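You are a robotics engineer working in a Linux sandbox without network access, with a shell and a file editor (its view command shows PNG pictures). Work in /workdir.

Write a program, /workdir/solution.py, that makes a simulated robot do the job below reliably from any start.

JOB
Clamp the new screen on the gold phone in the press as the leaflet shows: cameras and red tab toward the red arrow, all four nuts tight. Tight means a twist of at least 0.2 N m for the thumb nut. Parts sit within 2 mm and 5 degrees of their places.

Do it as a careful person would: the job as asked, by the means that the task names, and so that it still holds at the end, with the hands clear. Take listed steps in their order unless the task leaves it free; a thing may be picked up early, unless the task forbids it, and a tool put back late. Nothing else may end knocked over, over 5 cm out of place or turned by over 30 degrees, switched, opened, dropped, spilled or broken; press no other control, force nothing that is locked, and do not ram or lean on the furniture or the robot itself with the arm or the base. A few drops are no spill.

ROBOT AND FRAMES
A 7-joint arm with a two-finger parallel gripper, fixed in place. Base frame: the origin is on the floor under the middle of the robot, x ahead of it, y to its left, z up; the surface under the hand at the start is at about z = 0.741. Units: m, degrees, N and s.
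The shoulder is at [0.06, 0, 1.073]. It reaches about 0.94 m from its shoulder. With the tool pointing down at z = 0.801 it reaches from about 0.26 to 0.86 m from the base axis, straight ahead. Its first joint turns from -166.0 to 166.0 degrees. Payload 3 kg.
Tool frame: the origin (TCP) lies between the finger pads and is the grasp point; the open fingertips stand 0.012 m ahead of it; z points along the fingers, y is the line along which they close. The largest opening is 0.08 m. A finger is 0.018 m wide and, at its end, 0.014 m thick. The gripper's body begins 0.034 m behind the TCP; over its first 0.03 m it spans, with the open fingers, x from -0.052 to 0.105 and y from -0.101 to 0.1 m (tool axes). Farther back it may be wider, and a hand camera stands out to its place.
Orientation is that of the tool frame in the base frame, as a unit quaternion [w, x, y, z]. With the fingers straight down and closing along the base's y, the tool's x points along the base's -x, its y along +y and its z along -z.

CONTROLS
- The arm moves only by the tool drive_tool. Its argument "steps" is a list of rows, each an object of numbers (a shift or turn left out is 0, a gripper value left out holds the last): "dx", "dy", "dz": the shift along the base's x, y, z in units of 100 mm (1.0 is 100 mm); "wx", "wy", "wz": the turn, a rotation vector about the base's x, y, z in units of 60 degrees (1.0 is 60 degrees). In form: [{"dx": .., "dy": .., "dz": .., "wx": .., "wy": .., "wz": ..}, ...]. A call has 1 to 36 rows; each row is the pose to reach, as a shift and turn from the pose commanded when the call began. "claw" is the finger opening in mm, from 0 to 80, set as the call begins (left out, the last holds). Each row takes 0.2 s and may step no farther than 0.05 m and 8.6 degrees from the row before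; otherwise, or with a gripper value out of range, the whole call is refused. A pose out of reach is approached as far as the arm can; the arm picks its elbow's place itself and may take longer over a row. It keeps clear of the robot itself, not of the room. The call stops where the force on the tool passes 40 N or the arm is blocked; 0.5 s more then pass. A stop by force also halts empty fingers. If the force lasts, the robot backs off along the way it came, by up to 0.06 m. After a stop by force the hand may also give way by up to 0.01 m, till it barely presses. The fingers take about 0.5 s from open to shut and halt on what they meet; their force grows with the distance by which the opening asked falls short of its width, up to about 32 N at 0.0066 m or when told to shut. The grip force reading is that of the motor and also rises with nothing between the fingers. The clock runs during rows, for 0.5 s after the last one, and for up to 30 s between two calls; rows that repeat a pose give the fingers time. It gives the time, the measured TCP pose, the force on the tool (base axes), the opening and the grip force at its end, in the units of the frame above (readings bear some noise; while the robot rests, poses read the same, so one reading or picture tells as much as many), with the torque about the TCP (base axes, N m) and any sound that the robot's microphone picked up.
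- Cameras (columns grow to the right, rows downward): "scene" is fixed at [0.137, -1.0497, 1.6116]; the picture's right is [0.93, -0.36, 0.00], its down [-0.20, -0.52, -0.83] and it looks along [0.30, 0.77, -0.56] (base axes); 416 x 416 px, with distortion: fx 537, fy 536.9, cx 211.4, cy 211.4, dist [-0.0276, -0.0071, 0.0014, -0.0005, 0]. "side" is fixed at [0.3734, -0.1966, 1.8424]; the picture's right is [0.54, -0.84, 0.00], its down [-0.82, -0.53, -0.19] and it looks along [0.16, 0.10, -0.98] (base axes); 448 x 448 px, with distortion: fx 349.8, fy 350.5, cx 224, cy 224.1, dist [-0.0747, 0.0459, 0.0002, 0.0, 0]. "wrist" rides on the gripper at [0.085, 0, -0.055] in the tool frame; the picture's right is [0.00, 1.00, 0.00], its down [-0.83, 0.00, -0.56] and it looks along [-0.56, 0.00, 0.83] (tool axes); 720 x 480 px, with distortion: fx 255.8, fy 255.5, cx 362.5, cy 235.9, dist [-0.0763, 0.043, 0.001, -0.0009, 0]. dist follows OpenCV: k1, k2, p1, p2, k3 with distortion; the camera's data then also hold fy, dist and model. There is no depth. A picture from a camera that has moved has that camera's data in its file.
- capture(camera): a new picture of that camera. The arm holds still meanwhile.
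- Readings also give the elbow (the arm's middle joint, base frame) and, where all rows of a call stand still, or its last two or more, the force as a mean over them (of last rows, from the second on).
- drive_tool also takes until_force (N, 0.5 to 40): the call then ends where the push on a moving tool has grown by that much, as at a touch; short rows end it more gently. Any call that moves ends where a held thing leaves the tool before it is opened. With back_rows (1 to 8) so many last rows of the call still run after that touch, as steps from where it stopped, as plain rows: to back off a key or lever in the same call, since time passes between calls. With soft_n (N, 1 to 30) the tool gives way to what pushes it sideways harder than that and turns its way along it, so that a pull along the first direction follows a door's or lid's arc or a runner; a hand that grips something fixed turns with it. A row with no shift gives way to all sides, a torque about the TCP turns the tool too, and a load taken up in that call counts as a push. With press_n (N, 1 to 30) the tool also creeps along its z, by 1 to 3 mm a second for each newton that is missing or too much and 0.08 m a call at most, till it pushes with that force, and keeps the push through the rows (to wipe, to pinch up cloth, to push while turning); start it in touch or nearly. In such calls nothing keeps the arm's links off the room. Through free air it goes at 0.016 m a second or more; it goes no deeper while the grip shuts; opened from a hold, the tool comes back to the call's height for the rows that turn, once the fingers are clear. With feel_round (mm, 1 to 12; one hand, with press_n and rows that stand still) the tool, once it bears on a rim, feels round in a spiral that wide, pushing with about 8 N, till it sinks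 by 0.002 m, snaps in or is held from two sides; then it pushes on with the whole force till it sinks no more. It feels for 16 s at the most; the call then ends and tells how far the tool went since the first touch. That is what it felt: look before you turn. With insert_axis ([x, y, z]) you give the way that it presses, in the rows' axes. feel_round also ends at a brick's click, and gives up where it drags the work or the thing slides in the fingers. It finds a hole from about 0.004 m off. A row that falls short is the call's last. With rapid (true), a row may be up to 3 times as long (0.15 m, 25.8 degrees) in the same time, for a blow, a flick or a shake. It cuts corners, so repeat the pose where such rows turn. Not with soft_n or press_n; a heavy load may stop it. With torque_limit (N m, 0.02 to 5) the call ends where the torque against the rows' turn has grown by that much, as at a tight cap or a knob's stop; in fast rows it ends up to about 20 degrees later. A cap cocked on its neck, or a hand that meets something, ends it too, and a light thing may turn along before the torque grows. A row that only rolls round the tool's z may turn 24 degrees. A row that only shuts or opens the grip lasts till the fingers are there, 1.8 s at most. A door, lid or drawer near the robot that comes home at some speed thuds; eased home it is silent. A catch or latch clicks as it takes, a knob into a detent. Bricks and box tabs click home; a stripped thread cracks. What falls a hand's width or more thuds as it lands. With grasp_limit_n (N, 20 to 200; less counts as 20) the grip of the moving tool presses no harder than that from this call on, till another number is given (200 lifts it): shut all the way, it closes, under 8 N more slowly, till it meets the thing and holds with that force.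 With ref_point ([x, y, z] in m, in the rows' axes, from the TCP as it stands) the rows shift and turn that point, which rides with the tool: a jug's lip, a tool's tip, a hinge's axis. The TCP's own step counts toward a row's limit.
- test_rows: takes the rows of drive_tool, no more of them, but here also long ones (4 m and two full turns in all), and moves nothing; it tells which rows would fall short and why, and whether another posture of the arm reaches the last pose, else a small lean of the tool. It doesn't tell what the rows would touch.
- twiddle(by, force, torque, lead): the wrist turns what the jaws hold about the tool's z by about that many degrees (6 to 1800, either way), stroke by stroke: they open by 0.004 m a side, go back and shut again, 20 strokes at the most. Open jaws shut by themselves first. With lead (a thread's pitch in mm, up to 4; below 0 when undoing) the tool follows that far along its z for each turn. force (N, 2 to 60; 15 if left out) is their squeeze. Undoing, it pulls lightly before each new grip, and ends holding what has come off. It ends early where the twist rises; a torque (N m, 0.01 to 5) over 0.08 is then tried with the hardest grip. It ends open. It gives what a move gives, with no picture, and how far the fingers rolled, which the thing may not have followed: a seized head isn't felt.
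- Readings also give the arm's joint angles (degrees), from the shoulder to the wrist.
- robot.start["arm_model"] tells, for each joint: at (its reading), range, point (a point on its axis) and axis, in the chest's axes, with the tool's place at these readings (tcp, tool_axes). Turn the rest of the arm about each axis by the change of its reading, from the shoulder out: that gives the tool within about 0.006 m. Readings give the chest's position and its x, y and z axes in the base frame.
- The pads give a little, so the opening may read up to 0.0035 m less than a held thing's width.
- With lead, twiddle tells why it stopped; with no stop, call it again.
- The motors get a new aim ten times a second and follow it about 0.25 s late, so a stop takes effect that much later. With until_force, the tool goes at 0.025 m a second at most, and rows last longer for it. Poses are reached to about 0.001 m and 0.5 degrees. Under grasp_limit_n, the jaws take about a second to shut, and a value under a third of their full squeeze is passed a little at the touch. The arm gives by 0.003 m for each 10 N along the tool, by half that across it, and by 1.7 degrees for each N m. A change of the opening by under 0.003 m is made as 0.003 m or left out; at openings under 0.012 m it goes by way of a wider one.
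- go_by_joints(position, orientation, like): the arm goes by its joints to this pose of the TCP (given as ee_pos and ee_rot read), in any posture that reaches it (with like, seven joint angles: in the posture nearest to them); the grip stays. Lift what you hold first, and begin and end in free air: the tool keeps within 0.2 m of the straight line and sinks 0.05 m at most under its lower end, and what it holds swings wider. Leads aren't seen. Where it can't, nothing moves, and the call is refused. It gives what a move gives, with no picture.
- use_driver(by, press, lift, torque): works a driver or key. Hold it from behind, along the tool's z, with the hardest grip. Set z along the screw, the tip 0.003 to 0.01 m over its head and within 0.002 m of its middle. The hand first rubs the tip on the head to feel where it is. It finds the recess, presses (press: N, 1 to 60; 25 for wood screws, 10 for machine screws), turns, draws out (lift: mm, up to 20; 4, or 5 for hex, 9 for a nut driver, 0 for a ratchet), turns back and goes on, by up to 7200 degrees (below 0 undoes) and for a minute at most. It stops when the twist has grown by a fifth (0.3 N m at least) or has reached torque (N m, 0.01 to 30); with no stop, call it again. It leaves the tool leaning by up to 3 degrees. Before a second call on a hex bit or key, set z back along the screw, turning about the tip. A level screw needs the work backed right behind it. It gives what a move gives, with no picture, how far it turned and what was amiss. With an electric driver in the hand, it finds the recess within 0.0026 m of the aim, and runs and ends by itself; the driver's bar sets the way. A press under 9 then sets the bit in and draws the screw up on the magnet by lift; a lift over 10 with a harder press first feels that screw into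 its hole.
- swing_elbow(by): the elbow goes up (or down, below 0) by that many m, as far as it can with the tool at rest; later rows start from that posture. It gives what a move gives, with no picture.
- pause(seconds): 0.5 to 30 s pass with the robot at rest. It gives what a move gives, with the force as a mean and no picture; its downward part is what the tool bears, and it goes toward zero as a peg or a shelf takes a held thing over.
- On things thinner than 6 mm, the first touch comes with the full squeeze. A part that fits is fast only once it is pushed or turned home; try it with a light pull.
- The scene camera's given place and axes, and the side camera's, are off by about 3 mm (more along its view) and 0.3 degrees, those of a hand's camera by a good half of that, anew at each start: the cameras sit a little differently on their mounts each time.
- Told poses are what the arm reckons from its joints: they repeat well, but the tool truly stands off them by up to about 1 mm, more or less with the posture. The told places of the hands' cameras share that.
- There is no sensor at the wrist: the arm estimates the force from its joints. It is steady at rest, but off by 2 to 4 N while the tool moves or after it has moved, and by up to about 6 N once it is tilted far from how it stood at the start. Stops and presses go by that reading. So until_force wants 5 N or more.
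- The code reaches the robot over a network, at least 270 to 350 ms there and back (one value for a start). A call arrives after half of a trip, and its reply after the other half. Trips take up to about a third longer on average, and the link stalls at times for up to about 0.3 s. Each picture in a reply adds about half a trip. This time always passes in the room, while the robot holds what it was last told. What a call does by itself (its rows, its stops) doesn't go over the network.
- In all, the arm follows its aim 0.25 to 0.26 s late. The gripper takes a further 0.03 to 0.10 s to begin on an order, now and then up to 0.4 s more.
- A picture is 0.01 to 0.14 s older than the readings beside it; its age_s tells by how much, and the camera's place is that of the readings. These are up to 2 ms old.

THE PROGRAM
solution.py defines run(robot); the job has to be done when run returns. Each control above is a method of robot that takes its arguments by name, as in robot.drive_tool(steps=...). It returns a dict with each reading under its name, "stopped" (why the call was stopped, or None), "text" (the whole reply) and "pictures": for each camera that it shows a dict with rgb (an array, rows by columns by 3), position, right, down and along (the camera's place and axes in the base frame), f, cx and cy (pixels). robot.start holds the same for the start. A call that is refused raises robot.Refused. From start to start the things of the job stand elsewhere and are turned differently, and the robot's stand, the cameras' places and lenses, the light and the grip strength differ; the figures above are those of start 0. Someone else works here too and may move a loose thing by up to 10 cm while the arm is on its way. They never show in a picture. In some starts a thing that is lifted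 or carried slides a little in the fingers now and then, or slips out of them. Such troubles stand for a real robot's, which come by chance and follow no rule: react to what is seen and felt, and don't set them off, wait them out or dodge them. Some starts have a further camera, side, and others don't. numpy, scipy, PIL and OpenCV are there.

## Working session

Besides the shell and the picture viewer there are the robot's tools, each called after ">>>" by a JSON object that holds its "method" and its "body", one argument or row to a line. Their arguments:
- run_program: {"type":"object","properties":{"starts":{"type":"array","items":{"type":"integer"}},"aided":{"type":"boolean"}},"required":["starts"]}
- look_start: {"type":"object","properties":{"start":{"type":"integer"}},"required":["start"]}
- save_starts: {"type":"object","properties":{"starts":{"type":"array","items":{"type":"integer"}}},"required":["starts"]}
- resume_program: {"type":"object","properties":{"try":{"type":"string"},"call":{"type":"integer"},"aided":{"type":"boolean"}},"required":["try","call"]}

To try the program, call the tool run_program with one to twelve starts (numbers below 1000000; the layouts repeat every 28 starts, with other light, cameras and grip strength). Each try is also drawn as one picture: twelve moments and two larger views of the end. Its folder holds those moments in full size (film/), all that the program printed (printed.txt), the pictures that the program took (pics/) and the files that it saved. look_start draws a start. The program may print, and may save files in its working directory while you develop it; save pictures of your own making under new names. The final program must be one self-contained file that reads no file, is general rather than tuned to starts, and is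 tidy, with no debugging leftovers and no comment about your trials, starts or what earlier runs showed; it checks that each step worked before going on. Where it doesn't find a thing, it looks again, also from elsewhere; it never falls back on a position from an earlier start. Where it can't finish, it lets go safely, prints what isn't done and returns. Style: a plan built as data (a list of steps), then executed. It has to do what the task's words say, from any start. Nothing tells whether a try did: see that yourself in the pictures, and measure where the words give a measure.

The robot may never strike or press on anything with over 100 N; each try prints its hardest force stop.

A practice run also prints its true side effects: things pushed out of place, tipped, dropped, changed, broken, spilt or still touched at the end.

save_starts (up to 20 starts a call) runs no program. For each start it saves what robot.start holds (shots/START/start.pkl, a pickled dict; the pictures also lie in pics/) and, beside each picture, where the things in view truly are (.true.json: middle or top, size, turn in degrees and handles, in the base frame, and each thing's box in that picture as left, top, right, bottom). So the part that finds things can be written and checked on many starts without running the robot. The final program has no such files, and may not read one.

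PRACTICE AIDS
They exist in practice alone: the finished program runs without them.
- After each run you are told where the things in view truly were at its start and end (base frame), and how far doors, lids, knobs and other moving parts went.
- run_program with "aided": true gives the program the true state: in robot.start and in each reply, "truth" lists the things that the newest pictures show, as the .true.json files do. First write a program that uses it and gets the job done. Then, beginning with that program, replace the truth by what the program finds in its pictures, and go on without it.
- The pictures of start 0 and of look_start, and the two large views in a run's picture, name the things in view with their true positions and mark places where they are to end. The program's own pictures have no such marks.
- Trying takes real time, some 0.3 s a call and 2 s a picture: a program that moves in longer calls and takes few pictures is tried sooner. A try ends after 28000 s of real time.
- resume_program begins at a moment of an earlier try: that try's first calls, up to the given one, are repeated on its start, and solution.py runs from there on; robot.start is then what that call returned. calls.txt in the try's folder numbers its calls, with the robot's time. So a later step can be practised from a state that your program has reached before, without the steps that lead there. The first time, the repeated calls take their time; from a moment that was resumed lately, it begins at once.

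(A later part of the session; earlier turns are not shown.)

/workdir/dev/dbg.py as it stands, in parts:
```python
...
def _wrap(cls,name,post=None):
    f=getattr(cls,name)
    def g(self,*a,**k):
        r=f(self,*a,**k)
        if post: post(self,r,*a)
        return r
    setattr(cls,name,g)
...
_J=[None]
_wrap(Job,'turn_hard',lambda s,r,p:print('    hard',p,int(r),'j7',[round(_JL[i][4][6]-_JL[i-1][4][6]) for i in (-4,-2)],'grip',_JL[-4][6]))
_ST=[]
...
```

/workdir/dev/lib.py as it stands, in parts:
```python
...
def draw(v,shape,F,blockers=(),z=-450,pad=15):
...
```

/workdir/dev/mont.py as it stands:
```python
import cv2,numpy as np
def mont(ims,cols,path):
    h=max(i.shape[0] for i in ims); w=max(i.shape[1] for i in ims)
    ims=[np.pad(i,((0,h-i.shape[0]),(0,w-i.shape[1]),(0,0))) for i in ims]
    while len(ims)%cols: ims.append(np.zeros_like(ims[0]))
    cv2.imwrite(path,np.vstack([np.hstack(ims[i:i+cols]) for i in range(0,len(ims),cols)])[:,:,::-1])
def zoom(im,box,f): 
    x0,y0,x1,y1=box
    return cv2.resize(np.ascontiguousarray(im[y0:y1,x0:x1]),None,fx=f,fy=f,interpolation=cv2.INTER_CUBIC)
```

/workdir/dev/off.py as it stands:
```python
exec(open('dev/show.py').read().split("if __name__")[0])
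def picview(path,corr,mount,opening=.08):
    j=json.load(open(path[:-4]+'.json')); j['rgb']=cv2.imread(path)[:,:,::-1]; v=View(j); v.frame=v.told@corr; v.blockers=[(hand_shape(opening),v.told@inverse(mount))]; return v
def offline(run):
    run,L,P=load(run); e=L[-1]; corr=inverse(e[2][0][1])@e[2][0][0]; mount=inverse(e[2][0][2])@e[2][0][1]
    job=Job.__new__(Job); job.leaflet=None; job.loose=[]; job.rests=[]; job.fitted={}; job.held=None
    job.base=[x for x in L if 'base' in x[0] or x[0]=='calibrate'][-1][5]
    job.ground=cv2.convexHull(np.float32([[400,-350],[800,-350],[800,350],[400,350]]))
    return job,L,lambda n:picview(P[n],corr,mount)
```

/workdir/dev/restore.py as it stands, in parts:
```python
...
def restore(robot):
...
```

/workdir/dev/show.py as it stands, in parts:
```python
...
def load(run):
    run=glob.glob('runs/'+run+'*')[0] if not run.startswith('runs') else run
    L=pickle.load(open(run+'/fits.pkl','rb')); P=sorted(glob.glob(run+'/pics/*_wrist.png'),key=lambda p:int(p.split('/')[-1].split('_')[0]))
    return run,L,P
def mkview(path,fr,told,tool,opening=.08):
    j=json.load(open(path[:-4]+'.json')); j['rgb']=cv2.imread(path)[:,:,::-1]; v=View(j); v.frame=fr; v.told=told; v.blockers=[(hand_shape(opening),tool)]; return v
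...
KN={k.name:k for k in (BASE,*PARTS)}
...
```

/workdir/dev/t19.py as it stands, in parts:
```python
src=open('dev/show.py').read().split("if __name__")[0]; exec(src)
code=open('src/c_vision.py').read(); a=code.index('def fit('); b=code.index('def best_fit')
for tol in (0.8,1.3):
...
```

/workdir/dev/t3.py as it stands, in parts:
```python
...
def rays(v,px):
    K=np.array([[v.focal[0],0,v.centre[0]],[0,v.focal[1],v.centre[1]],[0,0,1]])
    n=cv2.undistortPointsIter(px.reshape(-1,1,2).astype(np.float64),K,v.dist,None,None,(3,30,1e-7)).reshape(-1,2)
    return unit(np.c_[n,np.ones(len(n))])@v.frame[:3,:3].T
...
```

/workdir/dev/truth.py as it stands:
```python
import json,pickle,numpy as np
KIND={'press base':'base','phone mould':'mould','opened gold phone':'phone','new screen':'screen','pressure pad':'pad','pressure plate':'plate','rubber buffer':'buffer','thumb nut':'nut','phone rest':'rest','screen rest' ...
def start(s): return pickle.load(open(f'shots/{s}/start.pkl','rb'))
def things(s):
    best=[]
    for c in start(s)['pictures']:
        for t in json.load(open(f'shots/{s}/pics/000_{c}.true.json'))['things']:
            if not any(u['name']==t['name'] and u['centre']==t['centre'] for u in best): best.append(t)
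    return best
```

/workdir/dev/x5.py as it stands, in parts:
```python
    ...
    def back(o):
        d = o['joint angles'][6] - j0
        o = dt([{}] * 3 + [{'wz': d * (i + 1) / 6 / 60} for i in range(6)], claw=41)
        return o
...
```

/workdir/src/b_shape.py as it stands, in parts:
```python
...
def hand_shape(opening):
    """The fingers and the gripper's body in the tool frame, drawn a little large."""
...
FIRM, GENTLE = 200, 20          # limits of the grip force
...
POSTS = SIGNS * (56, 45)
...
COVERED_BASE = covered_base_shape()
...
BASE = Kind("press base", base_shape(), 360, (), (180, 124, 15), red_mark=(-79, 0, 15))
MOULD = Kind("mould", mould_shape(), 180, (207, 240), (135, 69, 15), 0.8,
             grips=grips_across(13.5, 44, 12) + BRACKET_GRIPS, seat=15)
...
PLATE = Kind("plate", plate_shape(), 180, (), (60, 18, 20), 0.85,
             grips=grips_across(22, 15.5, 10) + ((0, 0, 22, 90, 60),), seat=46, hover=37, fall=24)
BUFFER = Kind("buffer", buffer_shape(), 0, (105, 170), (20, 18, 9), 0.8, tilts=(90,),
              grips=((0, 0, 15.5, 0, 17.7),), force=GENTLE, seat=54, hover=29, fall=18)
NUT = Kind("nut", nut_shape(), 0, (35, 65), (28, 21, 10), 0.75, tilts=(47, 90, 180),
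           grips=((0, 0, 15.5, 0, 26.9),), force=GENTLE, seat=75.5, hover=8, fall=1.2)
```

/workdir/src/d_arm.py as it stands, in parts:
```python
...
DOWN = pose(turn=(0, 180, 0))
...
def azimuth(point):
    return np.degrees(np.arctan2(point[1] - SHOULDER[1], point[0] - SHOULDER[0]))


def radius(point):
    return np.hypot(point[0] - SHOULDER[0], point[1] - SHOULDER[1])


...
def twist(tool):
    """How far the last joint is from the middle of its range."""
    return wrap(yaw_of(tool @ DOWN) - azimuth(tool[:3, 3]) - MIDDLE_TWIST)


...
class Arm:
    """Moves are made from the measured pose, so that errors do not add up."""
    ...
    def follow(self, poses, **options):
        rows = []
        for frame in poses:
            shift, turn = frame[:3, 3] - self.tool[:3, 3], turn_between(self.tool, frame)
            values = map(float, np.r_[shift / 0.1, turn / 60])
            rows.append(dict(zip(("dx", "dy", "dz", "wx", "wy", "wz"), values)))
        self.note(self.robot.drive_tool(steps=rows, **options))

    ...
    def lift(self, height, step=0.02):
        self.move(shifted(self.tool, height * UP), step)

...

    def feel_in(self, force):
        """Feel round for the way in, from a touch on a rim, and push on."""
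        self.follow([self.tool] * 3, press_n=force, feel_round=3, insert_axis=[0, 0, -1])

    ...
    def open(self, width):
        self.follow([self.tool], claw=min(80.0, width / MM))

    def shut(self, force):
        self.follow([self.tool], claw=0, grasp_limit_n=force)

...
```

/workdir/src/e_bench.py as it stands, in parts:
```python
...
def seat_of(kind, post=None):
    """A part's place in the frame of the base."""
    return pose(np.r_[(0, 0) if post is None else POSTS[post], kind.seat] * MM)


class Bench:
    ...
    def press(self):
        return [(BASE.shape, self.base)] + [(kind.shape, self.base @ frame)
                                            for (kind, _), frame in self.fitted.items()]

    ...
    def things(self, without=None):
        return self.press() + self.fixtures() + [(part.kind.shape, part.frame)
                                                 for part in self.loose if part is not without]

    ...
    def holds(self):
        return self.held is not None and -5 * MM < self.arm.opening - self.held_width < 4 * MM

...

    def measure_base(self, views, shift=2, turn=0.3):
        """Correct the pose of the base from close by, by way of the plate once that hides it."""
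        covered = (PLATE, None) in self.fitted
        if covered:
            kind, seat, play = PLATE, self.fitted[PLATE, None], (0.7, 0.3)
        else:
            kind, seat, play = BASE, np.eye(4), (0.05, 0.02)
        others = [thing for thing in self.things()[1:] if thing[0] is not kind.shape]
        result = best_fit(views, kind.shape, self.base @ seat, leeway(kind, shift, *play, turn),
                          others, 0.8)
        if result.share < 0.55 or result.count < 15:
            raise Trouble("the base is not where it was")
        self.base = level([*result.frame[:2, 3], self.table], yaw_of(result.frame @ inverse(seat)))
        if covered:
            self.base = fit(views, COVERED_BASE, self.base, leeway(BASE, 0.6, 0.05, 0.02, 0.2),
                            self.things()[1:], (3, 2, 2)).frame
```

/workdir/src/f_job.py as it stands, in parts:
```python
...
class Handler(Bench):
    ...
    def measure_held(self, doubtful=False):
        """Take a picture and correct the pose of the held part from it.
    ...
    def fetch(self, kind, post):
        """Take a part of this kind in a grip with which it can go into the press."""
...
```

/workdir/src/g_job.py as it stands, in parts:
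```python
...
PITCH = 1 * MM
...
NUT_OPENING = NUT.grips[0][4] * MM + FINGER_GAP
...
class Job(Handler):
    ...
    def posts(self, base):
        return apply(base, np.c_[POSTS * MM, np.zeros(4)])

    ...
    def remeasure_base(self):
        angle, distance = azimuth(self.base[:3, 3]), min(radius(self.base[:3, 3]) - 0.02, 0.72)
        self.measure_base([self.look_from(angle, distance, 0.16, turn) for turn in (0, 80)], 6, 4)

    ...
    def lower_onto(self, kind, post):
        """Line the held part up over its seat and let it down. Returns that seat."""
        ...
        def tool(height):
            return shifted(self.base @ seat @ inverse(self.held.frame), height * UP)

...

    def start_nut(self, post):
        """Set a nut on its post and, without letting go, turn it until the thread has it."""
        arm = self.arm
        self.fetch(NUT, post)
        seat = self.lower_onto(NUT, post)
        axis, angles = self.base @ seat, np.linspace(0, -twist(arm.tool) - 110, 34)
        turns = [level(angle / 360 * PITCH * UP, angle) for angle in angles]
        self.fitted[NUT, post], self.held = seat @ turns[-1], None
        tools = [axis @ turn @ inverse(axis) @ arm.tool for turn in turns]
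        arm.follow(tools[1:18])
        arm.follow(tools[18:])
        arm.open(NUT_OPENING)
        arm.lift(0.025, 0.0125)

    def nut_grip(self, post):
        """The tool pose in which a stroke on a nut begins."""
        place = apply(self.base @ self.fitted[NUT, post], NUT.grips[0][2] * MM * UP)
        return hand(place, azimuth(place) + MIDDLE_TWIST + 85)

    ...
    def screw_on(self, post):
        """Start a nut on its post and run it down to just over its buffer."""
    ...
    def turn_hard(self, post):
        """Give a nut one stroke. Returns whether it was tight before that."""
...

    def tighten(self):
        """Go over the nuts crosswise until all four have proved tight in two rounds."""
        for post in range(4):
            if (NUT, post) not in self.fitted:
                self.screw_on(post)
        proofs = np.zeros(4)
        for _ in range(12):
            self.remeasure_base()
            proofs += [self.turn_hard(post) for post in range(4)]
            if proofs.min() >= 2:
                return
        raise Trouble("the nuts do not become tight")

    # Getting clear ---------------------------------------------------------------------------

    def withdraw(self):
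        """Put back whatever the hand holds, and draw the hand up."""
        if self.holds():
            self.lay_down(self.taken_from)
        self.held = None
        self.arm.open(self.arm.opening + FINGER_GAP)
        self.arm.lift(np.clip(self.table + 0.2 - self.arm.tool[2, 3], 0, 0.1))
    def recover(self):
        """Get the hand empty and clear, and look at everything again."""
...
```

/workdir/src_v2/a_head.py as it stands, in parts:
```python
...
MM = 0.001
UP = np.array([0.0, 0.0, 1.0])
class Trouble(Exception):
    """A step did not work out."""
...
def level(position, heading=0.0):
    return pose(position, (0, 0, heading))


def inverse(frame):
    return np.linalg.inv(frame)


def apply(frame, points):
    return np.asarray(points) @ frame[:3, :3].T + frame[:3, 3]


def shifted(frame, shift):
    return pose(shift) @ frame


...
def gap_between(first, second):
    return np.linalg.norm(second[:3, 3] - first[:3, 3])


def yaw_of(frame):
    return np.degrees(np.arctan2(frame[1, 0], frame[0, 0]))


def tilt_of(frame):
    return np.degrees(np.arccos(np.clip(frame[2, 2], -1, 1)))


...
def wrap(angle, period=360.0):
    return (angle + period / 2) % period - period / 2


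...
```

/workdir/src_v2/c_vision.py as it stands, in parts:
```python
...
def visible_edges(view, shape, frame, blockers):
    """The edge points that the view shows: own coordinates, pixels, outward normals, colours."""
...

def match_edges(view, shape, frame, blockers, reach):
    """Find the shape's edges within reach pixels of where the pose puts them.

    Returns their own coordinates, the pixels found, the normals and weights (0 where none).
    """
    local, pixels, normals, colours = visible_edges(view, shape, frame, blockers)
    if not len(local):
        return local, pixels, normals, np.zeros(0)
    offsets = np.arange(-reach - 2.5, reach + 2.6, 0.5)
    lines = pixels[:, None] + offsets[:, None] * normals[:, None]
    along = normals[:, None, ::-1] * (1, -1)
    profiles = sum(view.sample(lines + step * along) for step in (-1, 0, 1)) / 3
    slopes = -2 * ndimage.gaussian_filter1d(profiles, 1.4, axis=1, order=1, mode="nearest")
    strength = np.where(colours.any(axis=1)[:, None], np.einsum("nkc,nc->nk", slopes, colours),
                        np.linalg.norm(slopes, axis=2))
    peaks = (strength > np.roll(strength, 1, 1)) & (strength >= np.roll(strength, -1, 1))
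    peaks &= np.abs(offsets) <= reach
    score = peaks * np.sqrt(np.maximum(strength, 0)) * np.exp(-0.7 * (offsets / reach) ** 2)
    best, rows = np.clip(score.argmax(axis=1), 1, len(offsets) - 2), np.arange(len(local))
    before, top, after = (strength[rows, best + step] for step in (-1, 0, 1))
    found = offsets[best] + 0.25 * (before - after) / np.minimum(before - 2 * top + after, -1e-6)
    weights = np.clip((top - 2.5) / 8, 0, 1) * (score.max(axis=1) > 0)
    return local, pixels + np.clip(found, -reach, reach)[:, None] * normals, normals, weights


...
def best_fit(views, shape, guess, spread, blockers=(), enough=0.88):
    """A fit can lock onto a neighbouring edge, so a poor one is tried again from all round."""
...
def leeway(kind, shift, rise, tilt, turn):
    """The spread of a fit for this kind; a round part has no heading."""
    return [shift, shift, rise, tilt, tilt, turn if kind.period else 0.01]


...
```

```bash
cd /workdir && cp -r src src_v3 && python3 - <<'E'
import re
def sub(f,a,b):
    s=open(f).read(); assert s.count(a)==1,(f,a,s.count(a)); open(f,'w').write(s.replace(a,b))
sub('src/c_vision.py','''def match_edges(view, shape, frame, blockers, reach):
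    """Find the shape's edges within reach pixels of where the pose puts them.

    Returns their own coordinates, the pixels found, the normals and weights (0 where none).
    """
    local, pixels, normals, colours = visible_edges(view, shape, frame, blockers)
''','''def assembly_edges(view, members, frame, blockers):
    """The same for a list of (shape, pose) members that move as one and hide each other."""
    placed, found = [(shape, frame @ place) for shape, place in members], []
    for index, (_, place) in enumerate(members):
        others = [*blockers, *placed[:index], *placed[index + 1:]]
        local, *rest = visible_edges(view, *placed[index], others)
        found.append((apply(place, local), *rest))
    return [np.concatenate(arrays) for arrays in zip(*found)]


def match_edges(view, shape, frame, blockers, reach):
    """Find the edges of a shape or an assembly within reach pixels of where the pose puts them.

    Returns their own coordinates, the pixels found, the normals and weights (0 where none).
    """
    members = [(shape, np.eye(4))] if isinstance(shape, Shape) else shape
    local, pixels, normals, colours = assembly_edges(view, members, frame, blockers)
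''')
s=open('src/e_bench.py').read()
i=s.index('    def measure_base(')
s=s[:i]+'''    def measure_base(self, views, shift=2, turn=0.3):
        """Correct the pose of the base from close by, with the help of the parts that hide it."""
        shape, play, others = BASE.shape, (0.05, 0.02), self.things()[1:]
        if (PLATE, None) in self.fitted:
            shape = [(COVERED_BASE, np.eye(4))]
            shape += [(kind.shape, seat) for (kind, _), seat in self.fitted.items()
                      if kind in (PLATE, BUFFER)]
            others = [(kind.shape, self.base @ seat) for (kind, _), seat in self.fitted.items()
                      if kind not in (PLATE, BUFFER)] + self.things()[len(self.press()):]
            play = (0.5, 0.2)
        result = best_fit(views, shape, self.base, leeway(BASE, shift, *play, turn), others, 0.78)
        if result.share < 0.55 or result.count < 15:
            raise Trouble("the base is not where it was")
        self.base = level([*result.frame[:2, 3], self.table], yaw_of(result.frame))


'''
open('src/e_bench.py','w').write(s)
E
./mk.sh; cat dev/show.py; grep -n "measure_base\|base \[" runs/024_start93/debug.txt | sed -n 18,60p
```

```text
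# usage: show.py run idx...   (idx: index in fits log, negative ok, or pN:who)
import sys; exec(open('dev/lib.py').read())
def load(run):
    run=glob.glob('runs/'+run+'*')[0] if not run.startswith('runs') else run
    L=pickle.load(open(run+'/fits.pkl','rb')); P=sorted(glob.glob(run+'/pics/*_wrist.png'),key=lambda p:int(p.split('/')[-1].split('_')[0]))
    return run,L,P
def mkview(path,fr,told,tool,opening=.08):
    j=json.load(open(path[:-4]+'.json')); j['rgb']=cv2.imread(path)[:,:,::-1]; v=View(j); v.frame=fr; v.told=told; v.blockers=[(hand_shape(opening),tool)]; return v
def pathof(P,told):
    return min(P,key=lambda p:np.linalg.norm(np.array(json.load(open(p[:-4]+'.json'))['position'])-told[:3,3])+np.linalg.norm(np.array(json.load(open(p[:-4]+'.json'))['along'])-told[:3,2])*.1)
KN={k.name:k for k in (BASE,*PARTS)}
if __name__=='__main__':
    run,L,P=load(sys.argv[1]); ims=[]
    for a in sys.argv[2:]:
        full=a.endswith('f'); a=a.rstrip('f')
        es=[e for e in L if e[1]==int(a[1:])] if a[0]=='p' else [L[int(a)]]
        for who,n,vs,names,guess,res,truth in es:
            v=mkview(P[n] if len(vs)==1 else pathof(P,vs[-1][1]),*vs[-1][:3],*vs[-1][3:])
            if full: ims.append(v.image.astype(np.uint8)); break
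            ims.append(draw(v,KN[names[0]].shape,res,z=-600))
    mont(ims,2 if len(ims)>1 else 1,'view/a.png')
212:      #226 p63 measure_base 0.93 n103 d[0.4, -0.2, 0.5] r[0.1, 0.1, -0.1]
249:      #246 p67 measure_base 1.00 n129 d[-0.6, 0.0, 0.3] r[-0.0, 0.2, 0.1]
252:      #248 p68 measure_base 1.00 n121 d[0.1, 0.1, 0.6] r[-0.0, 0.3, 0.1]
267:      #300 p73 measure_base 1.00 n88 d[0.2, -0.2, -0.0] r[0.0, 0.1, 0.0]
270:      #302 p74 measure_base 1.00 n82 d[0.3, 0.3, 0.4] r[-0.0, 0.1, 0.0]
285:      #353 p79 measure_base 1.00 n108 d[0.1, -0.2, 0.1] r[-0.1, 0.0, -0.1]
288:      #355 p80 measure_base 1.00 n109 d[0.6, -0.3, 0.2] r[-0.0, 0.1, -0.0]
303:      #408 p85 measure_base 0.97 n28 d[-0.6, 1.4, 0.3] r[-0.0, 0.0, -0.0]
306:      #410 p86 measure_base 0.82 n32 d[-0.0, 0.6, 0.2] r[0.0, 0.0, -0.0]
312:      #428 p89 measure_base 0.97 n230 d[-0.3, -1.6, 0.4] r[0.0, 0.0, -1.0]
313:    base [686.3, -59.3, 740.9] y-1.7 t0.0 short -43.8
353:      #477 p101 measure_base 1.00 n230 d[0.2, 0.2, 0.3] r[-0.2, -0.1, -0.1]
354:    base [686.2, -59.6, 740.9] y-1.8 t0.0 short -43.8
371:      #526 p107 measure_base 1.00 n228 d[-0.1, -0.1, 0.2] r[-0.2, -0.0, 0.1]
372:    base [686.0, -59.9, 740.9] y-1.8 t0.0 short -44.1
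389:      #575 p113 measure_base 1.00 n228 d[-0.2, 0.3, -0.0] r[-0.2, -0.0, 0.1]
390:    base [685.7, -60.0, 740.9] y-1.7 t0.0 short -44.4
407:      #621 p119 measure_base 1.00 n228 d[-0.2, 0.2, -0.1] r[-0.1, -0.0, 0.0]
408:    base [685.4, -60.3, 740.9] y-1.8 t0.0 short -44.7
425:      #666 p125 measure_base 0.99 n228 d[-0.1, 0.2, -0.0] r[-0.1, 0.0, -0.1]
426:    base [685.2, -60.5, 740.9] y-1.8 t0.0 short -44.9
```

```bash
cd /workdir && cat dev/lib.py | head -30; cat > dev/t23.py <<'E'
# offline: joint measure_base on logged views
exec(open('dev/off.py').read())
import time
for run in sys.argv[1:]:
    job,L,V=offline(run); out=[]; prev=None; good=None
    for e in L:
        if e[0]!='measure_base': continue
        if e[3]==['press base']: prev=e[5]; continue
        if len(e[2])>1: prev=level([*e[5][:2,3],prev[2,3]],yaw_of(prev)+wrap(yaw_of(e[5])-yaw_of(prev),180)); continue
        job.base=prev; tool=e[2][0][2]
        job.fitted={(MOULD,None):seat_of(MOULD),(PLATE,None):seat_of(PLATE)}
        held=min([t for t in e[6] if t['name'] in('rubber buffer','thumb nut')],key=lambda t:np.linalg.norm(t['centre']-tool[:3,3]))
        tb=[t for t in e[6] if t['name']=='press base']
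        for t in e[6] or []:
            k={'rubber buffer':BUFFER,'thumb nut':NUT}.get(t['name'])
            for p in range(4):
                if t is not held and k and np.linalg.norm(apply(job.base,np.r_[POSTS[p]*MM,0])[:2]-t['centre'][:2])<.004 and t['foot_top_z'][0]<.82: job.fitted[k,p]=shifted(seat_of(k,p),(0,0,-.005*(k is NUT)))
        hk=KN[held['name'].split()[1]]
        if hk is NUT:
            for p in range(4): job.fitted[BUFFER,p]=seat_of(BUFFER,p)
        hf=[x for x in L if x[0]=='measure_held' and x[1]==e[1]][-1][5]
        v=V(e[1]); v.frame,v.told=e[2][0][:2]; v.blockers=[(hand_shape(e[2][0][3]),tool),(hk.shape,hf)]
        R=[]; bf=best_fit
        def best_fit(*a,**k): R.append(bf(*a,**k)); return R[-1]
        t0=time.process_time()
        try: job.measure_base([v])
        except Trouble: print('fail',e[1])
        best_fit=bf; prev=job.base; r=R[-1]
        post=min(job.posts(job.base),key=lambda p:np.linalg.norm(p-tool[:3,3]))
        old=min(job.posts(e[5]),key=lambda p:np.linalg.norm(p-tool[:3,3]))
        tp=min(job.posts(level(tb[0]['centre'],yaw_of(job.base))),key=lambda p:np.linalg.norm(p-tool[:3,3])) if tb else post*np.nan
        he=hf[:2,3]-held['centre'][:2]
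        out.append((r.share,r.count,time.process_time()-t0,*((post-tp)[:2]-he)*1e3,*((old-tp)[:2]-he)*1e3))
    out=np.array(out); print(run,len(out),'min share',np.sort(out[:,0])[:3].round(2),'n',out[:,1].min(),'t %.2f'%out[:,2].mean(),'rms new',np.sqrt(np.nanmean(out[:,3:5]**2)).round(2),'old',np.sqrt(np.nanmean(out[:,5:7]**2)).round(2),'max',np.nanmax(np.abs(out[:,3:]),0).round(1))
E
python3 dev/t23.py 024_start93 024_start104 024_start84 024_start94 024_start95 024_start96 024_start99 024_start101 024_start106
```

```text
import sys,pickle,glob,time; sys.path.insert(0,'dev')
from mont import *
from truth import *
for f in sorted(glob.glob('src/*.py')): exec(compile(open(f).read(),f,'exec'))
LOGS={int(p.split('start')[1].split('/')[0]):p for p in sorted(glob.glob('runs/01[01]_start*/log.pkl'))}
class Replay:
    def __init__(s,st): s.start=st
    def capture(s,**k): return s.next
def views_of(path):
    st,L=pickle.load(open(path,'rb')); R=Replay(st); a=Arm(R); V=[]
    for n,r,o in L:
        a.note(r); R.next=o; v=a.look(); v.tag=n; v.reading=r; v.raw=o['pictures']['wrist']['position']; V.append(v)
    return a,V
def true_frames(s):
    return [(KIND[t['name']],level([*t['centre'][:2],t['foot_top_z'][0]],t['yaw'])) for t in things(s%28) if t['name'] in KIND]
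def draw(v,shape,F,blockers=(),z=-450,pad=15):
    l,p,n,w=match_edges(v,shape,F,blockers,2); q=v.project(apply(F,l))
    x0,y0=np.maximum(q.min(0)-pad,0).astype(int); x1,y1=(q.max(0)+pad).astype(int)
    if z<0: z=-z/max(x1-x0,(y1-y0)*1.3)
    im=zoom(np.clip(v.image,0,255).astype(np.uint8),(x0,y0,x1,y1),z)
    for a,b,ww in zip(q,p,w):
        g=ww>0 and np.linalg.norm(a-b)<.8; a=((a-(x0,y0)+.5)*z-.5)
        cv2.circle(im,tuple((a*16).astype(int)),16,(255,0,255) if g else (255,255,0),-1,cv2.LINE_AA,4)
    return im
024_start93 16 min share [0.74 0.74 0.83] n 74.0 t 0.19 rms new 0.96 old 0.97 max [1.5 1.9 2.  1.9]
024_start104 16 min share [0.76 0.79 0.79] n 118.0 t 0.15 rms new 1.2 old 1.23 max [2.  2.3 2.1 2.1]
024_start84 16 min share [0.73 0.76 0.78] n 173.0 t 0.30 rms new 0.77 old 0.73 max [1.6 1.3 1.5 1.1]
024_start94 16 min share [0.77 0.78 0.79] n 122.0 t 0.24 rms new 0.83 old 0.86 max [1.5 1.9 2.  1.7]
024_start95 16 min share [0.76 0.78 0.79] n 161.0 t 0.26 rms new 0.83 old 0.85 max [1.3 2.3 1.4 2.5]
024_start96 16 min share [0.81 0.82 0.87] n 213.0 t 0.13 rms new 0.82 old 0.86 max [2.4 1.7 2.2 1.6]
024_start99 18 min share [0.79 0.82 0.84] n 171.0 t 0.14 rms new 1.13 old 1.13 max [1.9 2.1 1.8 2. ]
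024_start101 16 min share [0.79 0.79 0.81] n 132.0 t 0.13 rms new 0.99 old 0.94 max [2.5 1.5 2.5 1.3]
024_start106 16 min share [0.78 0.79 0.79] n 87.0 t 0.16 rms new 0.67 old 0.75 max [1.4 1.1 1.8 1.2]
```

```bash
cd /workdir && python3 - <<'E'
s=open('dev/t23.py').read()
s=s.replace("        out.append(","        Rt=(tool@DOWN)[:2,:2].T; ALL.append((hk is NUT,*(Rt@(post-tp)[:2])*1e3,*(Rt@he)*1e3,(hf[2,3]-held['foot_top_z'][0])*1e3,*(Rt@(hf[:2,3]-tool[:2,3]))*1e3,*(Rt@(held['centre'][:2]-tool[:2,3]))*1e3))\n        out.append(")
s=s.replace("    job,L,V=offline(run);","    ALL=[]; job,L,V=offline(run);")
s+="    A=np.array(ALL)\n    for k in (0,1): print('   ','BUF NUT'.split()[k],'post err, held err xyz, held-tcp, true-tcp: mean',A[A[:,0]==k,1:].mean(0).round(1),'sd',A[A[:,0]==k,1:].std(0).round(1))\n"
open('dev/t23.py','w').write(s)
E
python3 dev/t23.py 024_start93 024_start104 024_start84 024_start94 024_start95 024_start96 024_start99 024_start101 024_start106 | grep -v ^024
```

```text
    BUF post err, held err xyz, held-tcp, true-tcp: mean [-0.8 -0.1 -0.2  0.  -0.5  0.2 -0.   0.3 -0. ] sd [0.3 0.2 0.8 0.4 0.5 0.8 0.  0.7 0.4]
    NUT post err, held err xyz, held-tcp, true-tcp: mean [-0.2  0.1  1.2  0.2 -1.2  1.  -0.  -0.2 -0.2] sd [0.3 0.4 0.4 0.3 0.4 0.4 0.  0.3 0.3]
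    BUF post err, held err xyz, held-tcp, true-tcp: mean [ 0.3 -0.2  2.  -0.5  0.4  0.8 -0.2 -1.2  0.3] sd [0.4 0.4 0.2 0.3 0.4 0.3 0.1 0.4 0.4]
    NUT post err, held err xyz, held-tcp, true-tcp: mean [ 0.4 -0.1  1.8 -0.4  0.5  1.1 -0.2 -0.7  0.1] sd [0.4 0.3 0.3 0.3 0.5 0.6 0.1 0.8 0.3]
    BUF post err, held err xyz, held-tcp, true-tcp: mean [-1.3 -1.1 -1.2 -0.6 -1.5 -0.   0.2  1.2  0.8] sd [0.5 0.5 0.6 0.3 0.4 0.5 0.1 0.8 0.3]
    NUT post err, held err xyz, held-tcp, true-tcp: mean [-1.   0.9 -0.4  1.3 -1.5  0.8  0.2  1.2 -1.1] sd [0.4 0.3 0.5 0.3 0.4 0.7 0.1 0.6 0.2]
    BUF post err, held err xyz, held-tcp, true-tcp: mean [-0.3 -0.1 -0.8  0.2 -0.5  0.4  0.1  1.2 -0.1] sd [0.5 0.3 1.  0.2 0.6 0.6 0.  1.  0.2]
    NUT post err, held err xyz, held-tcp, true-tcp: mean [-0.4  0.3 -0.2  0.3 -0.9  0.4  0.1  0.6 -0.2] sd [0.3 0.3 0.8 0.3 0.4 0.6 0.  1.  0.2]
    BUF post err, held err xyz, held-tcp, true-tcp: mean [ 0.3  0.6  0.4  0.2 -1.3  0.5  0.2  0.1  0. ] sd [0.3 0.2 1.2 0.4 0.6 0.8 0.2 1.7 0.4]
    NUT post err, held err xyz, held-tcp, true-tcp: mean [ 0.  -0.2  1.   0.  -1.2  0.2  0.3 -0.8  0.3] sd [0.2 0.4 0.4 0.4 0.4 0.8 0.1 0.7 0.5]
    BUF post err, held err xyz, held-tcp, true-tcp: mean [-0.1  2.5 -0.   1.9 -2.4  0.2 -0.2  0.2 -2. ] sd [0.5 0.4 0.9 0.2 0.8 0.4 0.1 1.  0.2]
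    NUT post err, held err xyz, held-tcp, true-tcp: mean [ 1.7 -0.   1.8 -0.2 -2.   0.7 -0.2 -1.2  0. ] sd [0.2 0.4 1.3 0.4 1.  0.9 0.1 0.7 0.3]
    BUF post err, held err xyz, held-tcp, true-tcp: mean [-0.3  0.1  1.   0.4 -1.8  0.4 -0.1 -0.5 -0.6] sd [0.4 0.6 0.6 0.4 0.4 0.3 0.1 0.7 0.3]
    NUT post err, held err xyz, held-tcp, true-tcp: mean [ 0.5  0.   1.5 -0.7 -1.8  1.1 -0.2 -0.5  0.4] sd [0.4 0.4 0.7 0.3 0.4 1.  0.1 1.  0.3]
    BUF post err, held err xyz, held-tcp, true-tcp: mean [-0.2  0.4  1.2  0.2 -1.7  0.3 -0.  -0.9 -0.2] sd [0.5 0.3 0.3 0.3 0.3 0.4 0.1 0.6 0.3]
    NUT post err, held err xyz, held-tcp, true-tcp: mean [ 0.2  0.   1.1 -0.  -1.5  0.5  0.  -0.6  0. ] sd [0.2 0.4 0.5 0.3 0.2 0.4 0.  0.3 0.3]
    BUF post err, held err xyz, held-tcp, true-tcp: mean [ 0.9  0.3  1.2  0.2 -1.4  1.1 -0.  -0.1 -0.2] sd [0.3 0.2 0.5 0.3 0.5 0.5 0.1 0.6 0.4]
    NUT post err, held err xyz, held-tcp, true-tcp: mean [ 0.8 -0.4  1.5 -0.4 -1.3  0.9 -0.1 -0.7  0.3] sd [0.7 0.5 0.3 0.4 0.2 0.1 0.1 0.3 0.4]
```

```bash
cd /workdir && cat > dev/t24.py <<'E'
exec(open('dev/off.py').read())
for run in sys.argv[1:]:
    run,L,P=load(run); cal=[e for e in L if e[0]=='calibrate'][-1]; tb=[t for t in cal[6] if t['name']=='press base'][0]
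    print(run,'base est',(cal[5][:3,3]*1e3).round(1),'true',tb['centre'],tb['foot_top_z'],'corr',((inverse(cal[2][0][1])@cal[2][0][0])[:3,3]*1e3).round(1))
    for name in ('nut',):
        rows=[]
        for e in L:
            if e[3]==[name] and e[0]=='measure' and len(e[2])==2:
                t=min([t for t in e[6] if name in t['name']],key=lambda t:np.linalg.norm(t['centre'][:2]-e[5][:2,3]))
                Rt=(e[2][1][2]@DOWN)[:2,:2].T
                print('    seen z %.1f true %s'%(e[5][2,3]*1e3,t['foot_top_z']),'xy err',(Rt@(e[5][:2,3]-t['centre'][:2])*1e3).round(1))
            if e[3]==[name] and e[0]=='measure_held':
                tool=e[2][0][2]; t=min([t for t in e[6] if name in t['name']],key=lambda t:np.linalg.norm(t['centre']-e[5][:3,3])); Rt=(tool@DOWN)[:2,:2].T
                rows.append((round((e[4][2,3]-tool[2,3])*1e3,1),round((e[5][2,3]-tool[2,3])*1e3,1),round((t['foot_top_z'][0]-tool[2,3])*1e3,1),round(e[5][2,3]*0+(Rt@(e[5][:2,3]-t['centre'][:2]))[0]*1e3,1)))
        print('    held guess z, fit z, true z, x err',rows[:8])
E
python3 dev/t24.py 024_start93 024_start104 024_start84 024_start95 024_start99 024_start101 2>&1 | sed 's/np.float64//g'
```

```text
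runs/024_start93 base est [688.2 -58.5 740.9] true [0.689, -0.058, 0.78] [0.742, 0.819] corr [0. 0. 0.]
    seen z 739.3 true [0.74, 0.755] xy err [ 0.3 -0.2]
    seen z 741.1 true [0.742, 0.757] xy err [-0.2 -0.1]
    seen z 741.7 true [0.742, 0.757] xy err [-0.6 -0.9]
    seen z 741.3 true [0.742, 0.757] xy err [-0.2 -0.4]
    seen z 816.2 true [0.817, 0.832] xy err [-0.1 -0.5]
    held guess z, fit z, true z, x err [((-15.3), (-15.0), (-14.2), (0.1)), ((-15.3), (-15.2), (-14.2), (0.4)), ((-15.2), (-15.0), (-14.6), (0.3)), ((-15.2), (-15.2), (-14.6), (0.7)), ((-15.1), (-14.6), (-13.2), (0.8)), ((-15.1), (-15.1), (-13.2), (1.6)), ((-15.1), (-14.6), (-13.8), (0.8)), ((-15.1), (-15.1), (-13.8), (1.5))]
runs/024_start104 base est [441.3 654.5 742.3] true [0.441, 0.654, 0.78] [0.742, 0.819] corr [-0.  0.  0.]
    seen z 742.5 true [0.739, 0.758] xy err [-0.  -0.8]
    seen z 740.2 true [0.74, 0.755] xy err [0.6 0.2]
    seen z 741.9 true [0.742, 0.757] xy err [ 1.  -0.7]
    seen z 740.5 true [0.74, 0.755] xy err [ 0.6 -0.3]
    seen z 742.7 true [0.742, 0.757] xy err [ 0.6 -0.6]
    seen z 753.3 true [0.735, 0.771] xy err [-5.9 -4.5]
    seen z 746.1 true [0.742, 0.757] xy err [-1.4 -0.8]
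    held guess z, fit z, true z, x err [((-15.5), (-15.2), (-16.1), (1.0)), ((-15.5), (-15.5), (-16.1), (1.5)), ((-15.5), (-15.3), (-15.8), (2.1)), ((-15.5), (-15.5), (-15.8), (2.4)), ((-15.6), (-15.5), (-16.4), (1.1)), ((-15.6), (-15.6), (-16.4), (1.3)), ((-15.6), (-15.4), (-16.3), (1.4)), ((-15.6), (-15.6), (-16.3), (1.7))]
runs/024_start84 base est [741.7 -15.7 740.1] true [0.742, -0.014, 0.78] [0.742, 0.819] corr [0. 0. 0.]
    seen z 740.4 true [0.742, 0.757] xy err [-0.5 -0.1]
    seen z 740.9 true [0.742, 0.757] xy err [-1.5 -0.6]
    seen z 741.3 true [0.742, 0.757] xy err [-2.9 -0.2]
    seen z 740.8 true [0.742, 0.757] xy err [-2.  -0.9]
Traceback (most recent call last):
  File "/workdir/dev/t24.py", line 9, in <module>
    t=min([t for t in e[6] if name in t['name']],key=lambda t:np.linalg.norm(t['centre'][:2]-e[5][:2,3]))
ValueError: min() iterable argument is empty
```

```bash
cd /workdir && python3 - <<'E'
exec(open('dev/off.py').read())
ims=[]
for r in ('024_start104','024_start93'):
    run,L,P=load(r); es=[e for e in L if e[3]==['nut'] and e[0]=='measure_held']
    for e in (es[1],es[5],es[9]):
        v=mkview(P[e[1]],*e[2][0]); tool=e[2][0][2]
        t=min([t for t in e[6] if 'nut' in t['name']],key=lambda t:np.linalg.norm(t['centre']-e[5][:3,3]))
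        print(e[1],t['tilt'],t['centre'],(e[5][:3,3]*1e3).round(1),round(tilt_of(e[5]),1))
        ims.append(draw(v,NUT.shape,e[5],z=-450))
mont(ims,3,'view/a.png')
E
```

```text
87 0 [0.494, 0.621, 0.845] [492.5 621.6 837.6] 0.2
95 1 [0.351, 0.633, 0.844] [349.7 633.2 836.8] 0.7
101 0 [0.414, 0.7, 0.844] [412.4 699.9 836.8] 0.7
67 1 [0.746, -0.014, 0.844] [745.3 -13.9 836. ] 1.1
73 0 [0.633, -0.103, 0.844] [ 631.9 -101.8  835.1] 1.1
79 0 [0.632, -0.013, 0.845] [631.3 -11.4 836.1] 0.7
```

View /workdir/view/a.png

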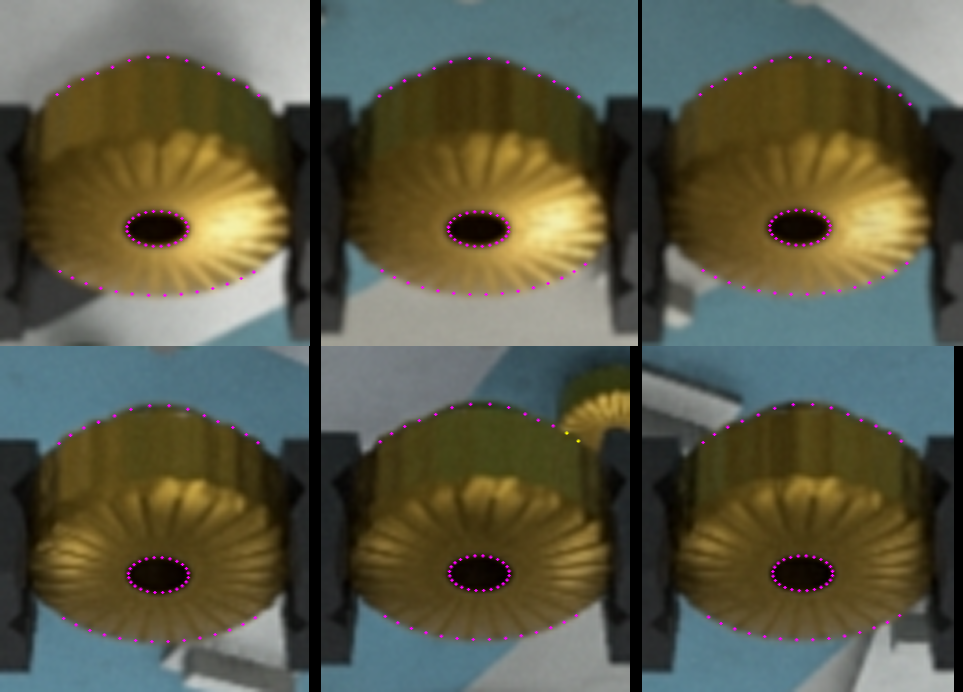

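```bash
cd /workdir && cat > dev/ed.py <<'E'
def sub(f,a,b):
    f='/workdir/'+f; s=open(f).read(); assert s.count(a)==1,(f,a,s.count(a)); open(f,'w').write(s.replace(a,b))
def between(f,a,b,new):
    f='/workdir/'+f; s=open(f).read(); assert s.count(a)==1,(f,a,s.count(a)); i=s.index(a); j=s.index(b,i) if b else len(s); open(f,'w').write(s[:i]+new+s[j:])
E
python3 - <<'E'
exec(open('dev/ed.py').read())
sub('src/d_arm.py','''    def feel_in(self''','''    def tug(self):
        """Pull upward lightly. Returns whether the hand was held back."""
        start = self.tool
        self.follow([shifted(start, rise * MM * UP) for rise in range(1, 12)], until_force=6)
        return gap_between(start, self.tool) < 6 * MM and bool(self.stopped)

    def feel_in(self''')
between('src/g_job.py','    def start_nut(','    def nut_grip','''    def start_nut(self, post):
        """Set a nut on its post and, without letting go, turn it until the thread has it."""
        arm = self.arm
        self.fetch(NUT, post)
        arm.shut(FIRM)
        seat = self.lower_onto(NUT, post)
        axis, angles = self.base @ seat, np.linspace(0, -twist(arm.tool) - 110, 34)
        turns = [level(angle / 360 * PITCH * UP, angle) for angle in angles]
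        tools = [axis @ turn @ inverse(axis) @ arm.tool for turn in turns]
        arm.follow(tools[1:18])
        arm.follow(tools[18:])
        if not (arm.tug() and self.holds()):
            raise Trouble("the thread does not take the nut")
        self.fitted[NUT, post], self.held = seat @ turns[-1], None
        arm.open(NUT_OPENING)
        arm.lift(0.025, 0.0125)

''')
between('src/g_job.py','    def tighten(','    # Getting clear','''    def tighten(self):
        """Go over the nuts crosswise until, in two rounds, all four were tight already."""
        for post in range(4):
            if (NUT, post) not in self.fitted:
                self.screw_on(post)
        proofs = 0
        for _ in range(14):
            self.remeasure_base()
            proofs += all([self.turn_hard(post) for post in range(4)])
            if proofs == 2:
                return
        raise Trouble("the nuts do not become tight")

''')
sub('dev/dbg.py',"'j7',[round(_JL[i][4][6]-_JL[i-1][4][6]) for i in (-4,-2)],'grip',_JL[-4][6])","'j7',[round(_JL[i][4][6]) for i in range(-6,0)])")
E
cat > dev/x7.py <<'E'

_tug=Arm.tug
def _bias(tag):
    j=_J[0]; b,h=j.base,j.held.frame
    try:
        j.measure_base([j.measure_held()]); f=j.arm.tool@j.held.frame; p=min(j.posts(j.base),key=lambda p:np.linalg.norm(p-f[:3,3]))
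        print('Bias',tag,((j.arm.tool@DOWN)[:2,:2].T@(f[:2,3]-p[:2])*1e3).round(1),'z %.1f'%((f[2,3]-p[2])*1e3),'slid',((DOWN[:3,:3]@(j.held.frame-h)[:3,3])*1e3).round(1),'t%.0f'%tilt_of(f))
    except Trouble as t: print('Bias',t)
    j.base,j.held.frame=b,h
def _t(s):
    r=_tug(s); _bias('tug %d'%r); return r
Arm.tug=_t
_wrap(Job,'lower_onto',lambda s,r,k,p:k is NUT and _bias('touch'))
def _run(robot):
    job=restore(robot); _J[0]=job
    for post in range(4):
        for k in range(3):
            try:
                if k: job.recover()
                job.start_nut(post); break
            except Trouble as t: print('Trouble',t)
E
for s in 104 93 95 99 84; do grep "screw a nut onto post 1" runs/024_start$s/debug.txt; done
```

```text
== #297 t531 cpu69 screw a nut onto post 1
Trouble with the step 'screw a nut onto post 1': the arm was stopped (stopped in row 4: the held thing left the tool; the commanded pose is now the measured one).
== #327 t583 cpu79 screw a nut onto post 1
== #232 t409 cpu40 screw a nut onto post 1
== #320 t548 cpu60 screw a nut onto post 1
== #279 t508 cpu65 screw a nut onto post 1
== #284 t459 cpu50 screw a nut onto post 1
```

```bash
cd /workdir && grep -v "^      " runs/024_start100/debug.txt | cut -c1-220 | tail -40; python3 - <<'E'
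exec(open('dev/off.py').read())
ST=pickle.load(open('runs/024_start100/states.pkl','rb'))
for t,s in ST[-3:]:
    print(t,s['n'],[(k,(f[:3,3]*1e3).round().tolist(),round(yaw_of(f)),round(radius(f[:3,3]),3),round(azimuth(f[:3,3]))) for k,f in s['loose']][:2],'base',s['base'][:3,3],yaw_of(s['base']))
E
```

```text
== #63 t119 cpu26 bring the press within reach
    base [570.0, 579.3, 740.5] y-34.9 t0.0 short 38.3
    base [545.9, 574.6, 740.5] y-34.7 t0.0 short 18.3
    base [550.2, 549.9, 740.5] y-34.6 t0.0 short 3.9
    base [551.1, 542.0, 740.5] y-35.1 t0.0 short -1.4
== #115 t226 cpu31 set the mould on the two pins
    seen [468.9, 750.6, 740.5] y151.7 t0.0 [(0.742, 0)]
    took mould cost 9.9 grip [-65.2, -17.5, 28.0] tilt 16 twist -49 r 0.839 op 4.5
    laid [409.2, 413.4, 739.3] y-40.1 t0.6
    seen [408.3, 412.3, 740.5] y-40.3 t0.0 [(0.74, 1)]
    took mould cost 0.8 grip [0.0, 0.0, 13.5] tilt 0 twist 45 r 0.540 op 43.5
== #153 t298 cpu39 lay the phone in the mould, cameras toward the arrow
    seen [293.7, 631.1, 754.7] y-28.2 t0.0 [(0.756, 0)]
    took phone cost 1.2 grip [0.0, 0.0, 10.0] tilt 0 twist 37 r 0.672 op 57.6
== #175 t333 cpu41 lay the screen on the phone, red tab toward the arrow
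    seen [356.0, 711.2, 756.0] y-39.4 t0.0 [(0.756, 0)]
    took screen cost 2.5 grip [0.0, 0.0, 12.1] tilt 8 twist 28 r 0.770 op 57.0
== #197 t368 cpu43 lay the pad on the screen
    seen [647.0, 350.9, 740.5] y135.2 t0.0 [(0.742, 0)]
    took pad cost 0.9 grip [0.0, 0.0, 14.0] tilt 0 twist 59 r 0.684 op 55.0
== #219 t404 cpu45 slide the plate onto the four posts
    seen [762.8, 457.1, 740.6] y143.8 t0.0 [(0.742, 0)]
Trouble with the step 'slide the plate onto the four posts': the plate is not in the fingers.
    base [550.7, 541.8, 740.5] y-35.0 t0.0 short -1.8
    parts [('buffer', '[505.6, 421.9, 740.5] y164.8 t0.0'), ('nut', '[712.1, 241.2, 740.5] y159.7 t0.0'), ('nut', '[456.9, 487.2, 740.5] y160.3 t0.0')]
== #247 t450 cpu62 slide the plate onto the four posts
Trouble with the step 'slide the plate onto the four posts': the plate is out of reach.
    base [550.8, 541.9, 740.5] y-35.1 t0.0 short -1.7
    parts [('buffer', '[505.9, 422.2, 740.5] y164.3 t0.0'), ('buffer', '[748.9, 310.9, 740.5] y162.5 t0.0'), ('buffer', '[549.0, 319.2, 740.5] y137.2 t0.0'), ('nut', '[634.9, 270.8, 740.5] y165.7 t0.0')]
== #265 t494 cpu79 slide the plate onto the four posts
Trouble with the step 'slide the plate onto the four posts': the plate is out of reach.
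    base [551.0, 541.9, 740.5] y-35.1 t0.0 short -1.6
    parts [('buffer', '[505.7, 421.8, 740.5] y164.0 t0.0'), ('buffer', '[549.0, 319.0, 740.5] y137.0 t0.0'), ('nut', '[712.3, 241.4, 740.5] y158.0 t0.0')]
== #286 t542 cpu96 slide the plate onto the four posts
Trouble with the step 'slide the plate onto the four posts': the plate is out of reach.
    base [551.2, 541.8, 740.5] y-35.1 t0.0 short -1.5
    parts [('nut', '[711.7, 241.2, 740.5] y144.9 t0.0')]
== #305 t588 cpu112 slide the plate onto the four posts
Trouble with the step 'slide the plate onto the four posts': the plate is out of reach.
Not done: slide the plate onto the four posts; put a buffer on post 1; put a buffer on post 2; put a buffer on post 3; put a buffer on post 4; screw a nut onto post 1; screw a nut onto post 2; screw a nut onto post 3; sc
slide the plate onto the four posts 286 [('plate', [839.0, 393.0, 740.0], 144, np.float64(0.872), 27), ('buffer', [390.0, 518.0, 740.0], 16, np.float64(0.614), 58)] base [0.55100069 0.54192495 0.74049727] -35.08562900520408
trouble 286 [('plate', [839.0, 393.0, 740.0], 144, np.float64(0.872), 27), ('buffer', [390.0, 518.0, 740.0], 16, np.float64(0.614), 58)] base [0.55100069 0.54192495 0.74049727] -35.08562900520408
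slide the plate onto the four posts 305 [('plate', [837.0, 392.0, 740.0], 144, np.float64(0.871), 27), ('buffer', [390.0, 518.0, 740.0], 16, np.float64(0.614), 58)] base [0.55121851 0.54182006 0.74049727] -35.07047173836356
```

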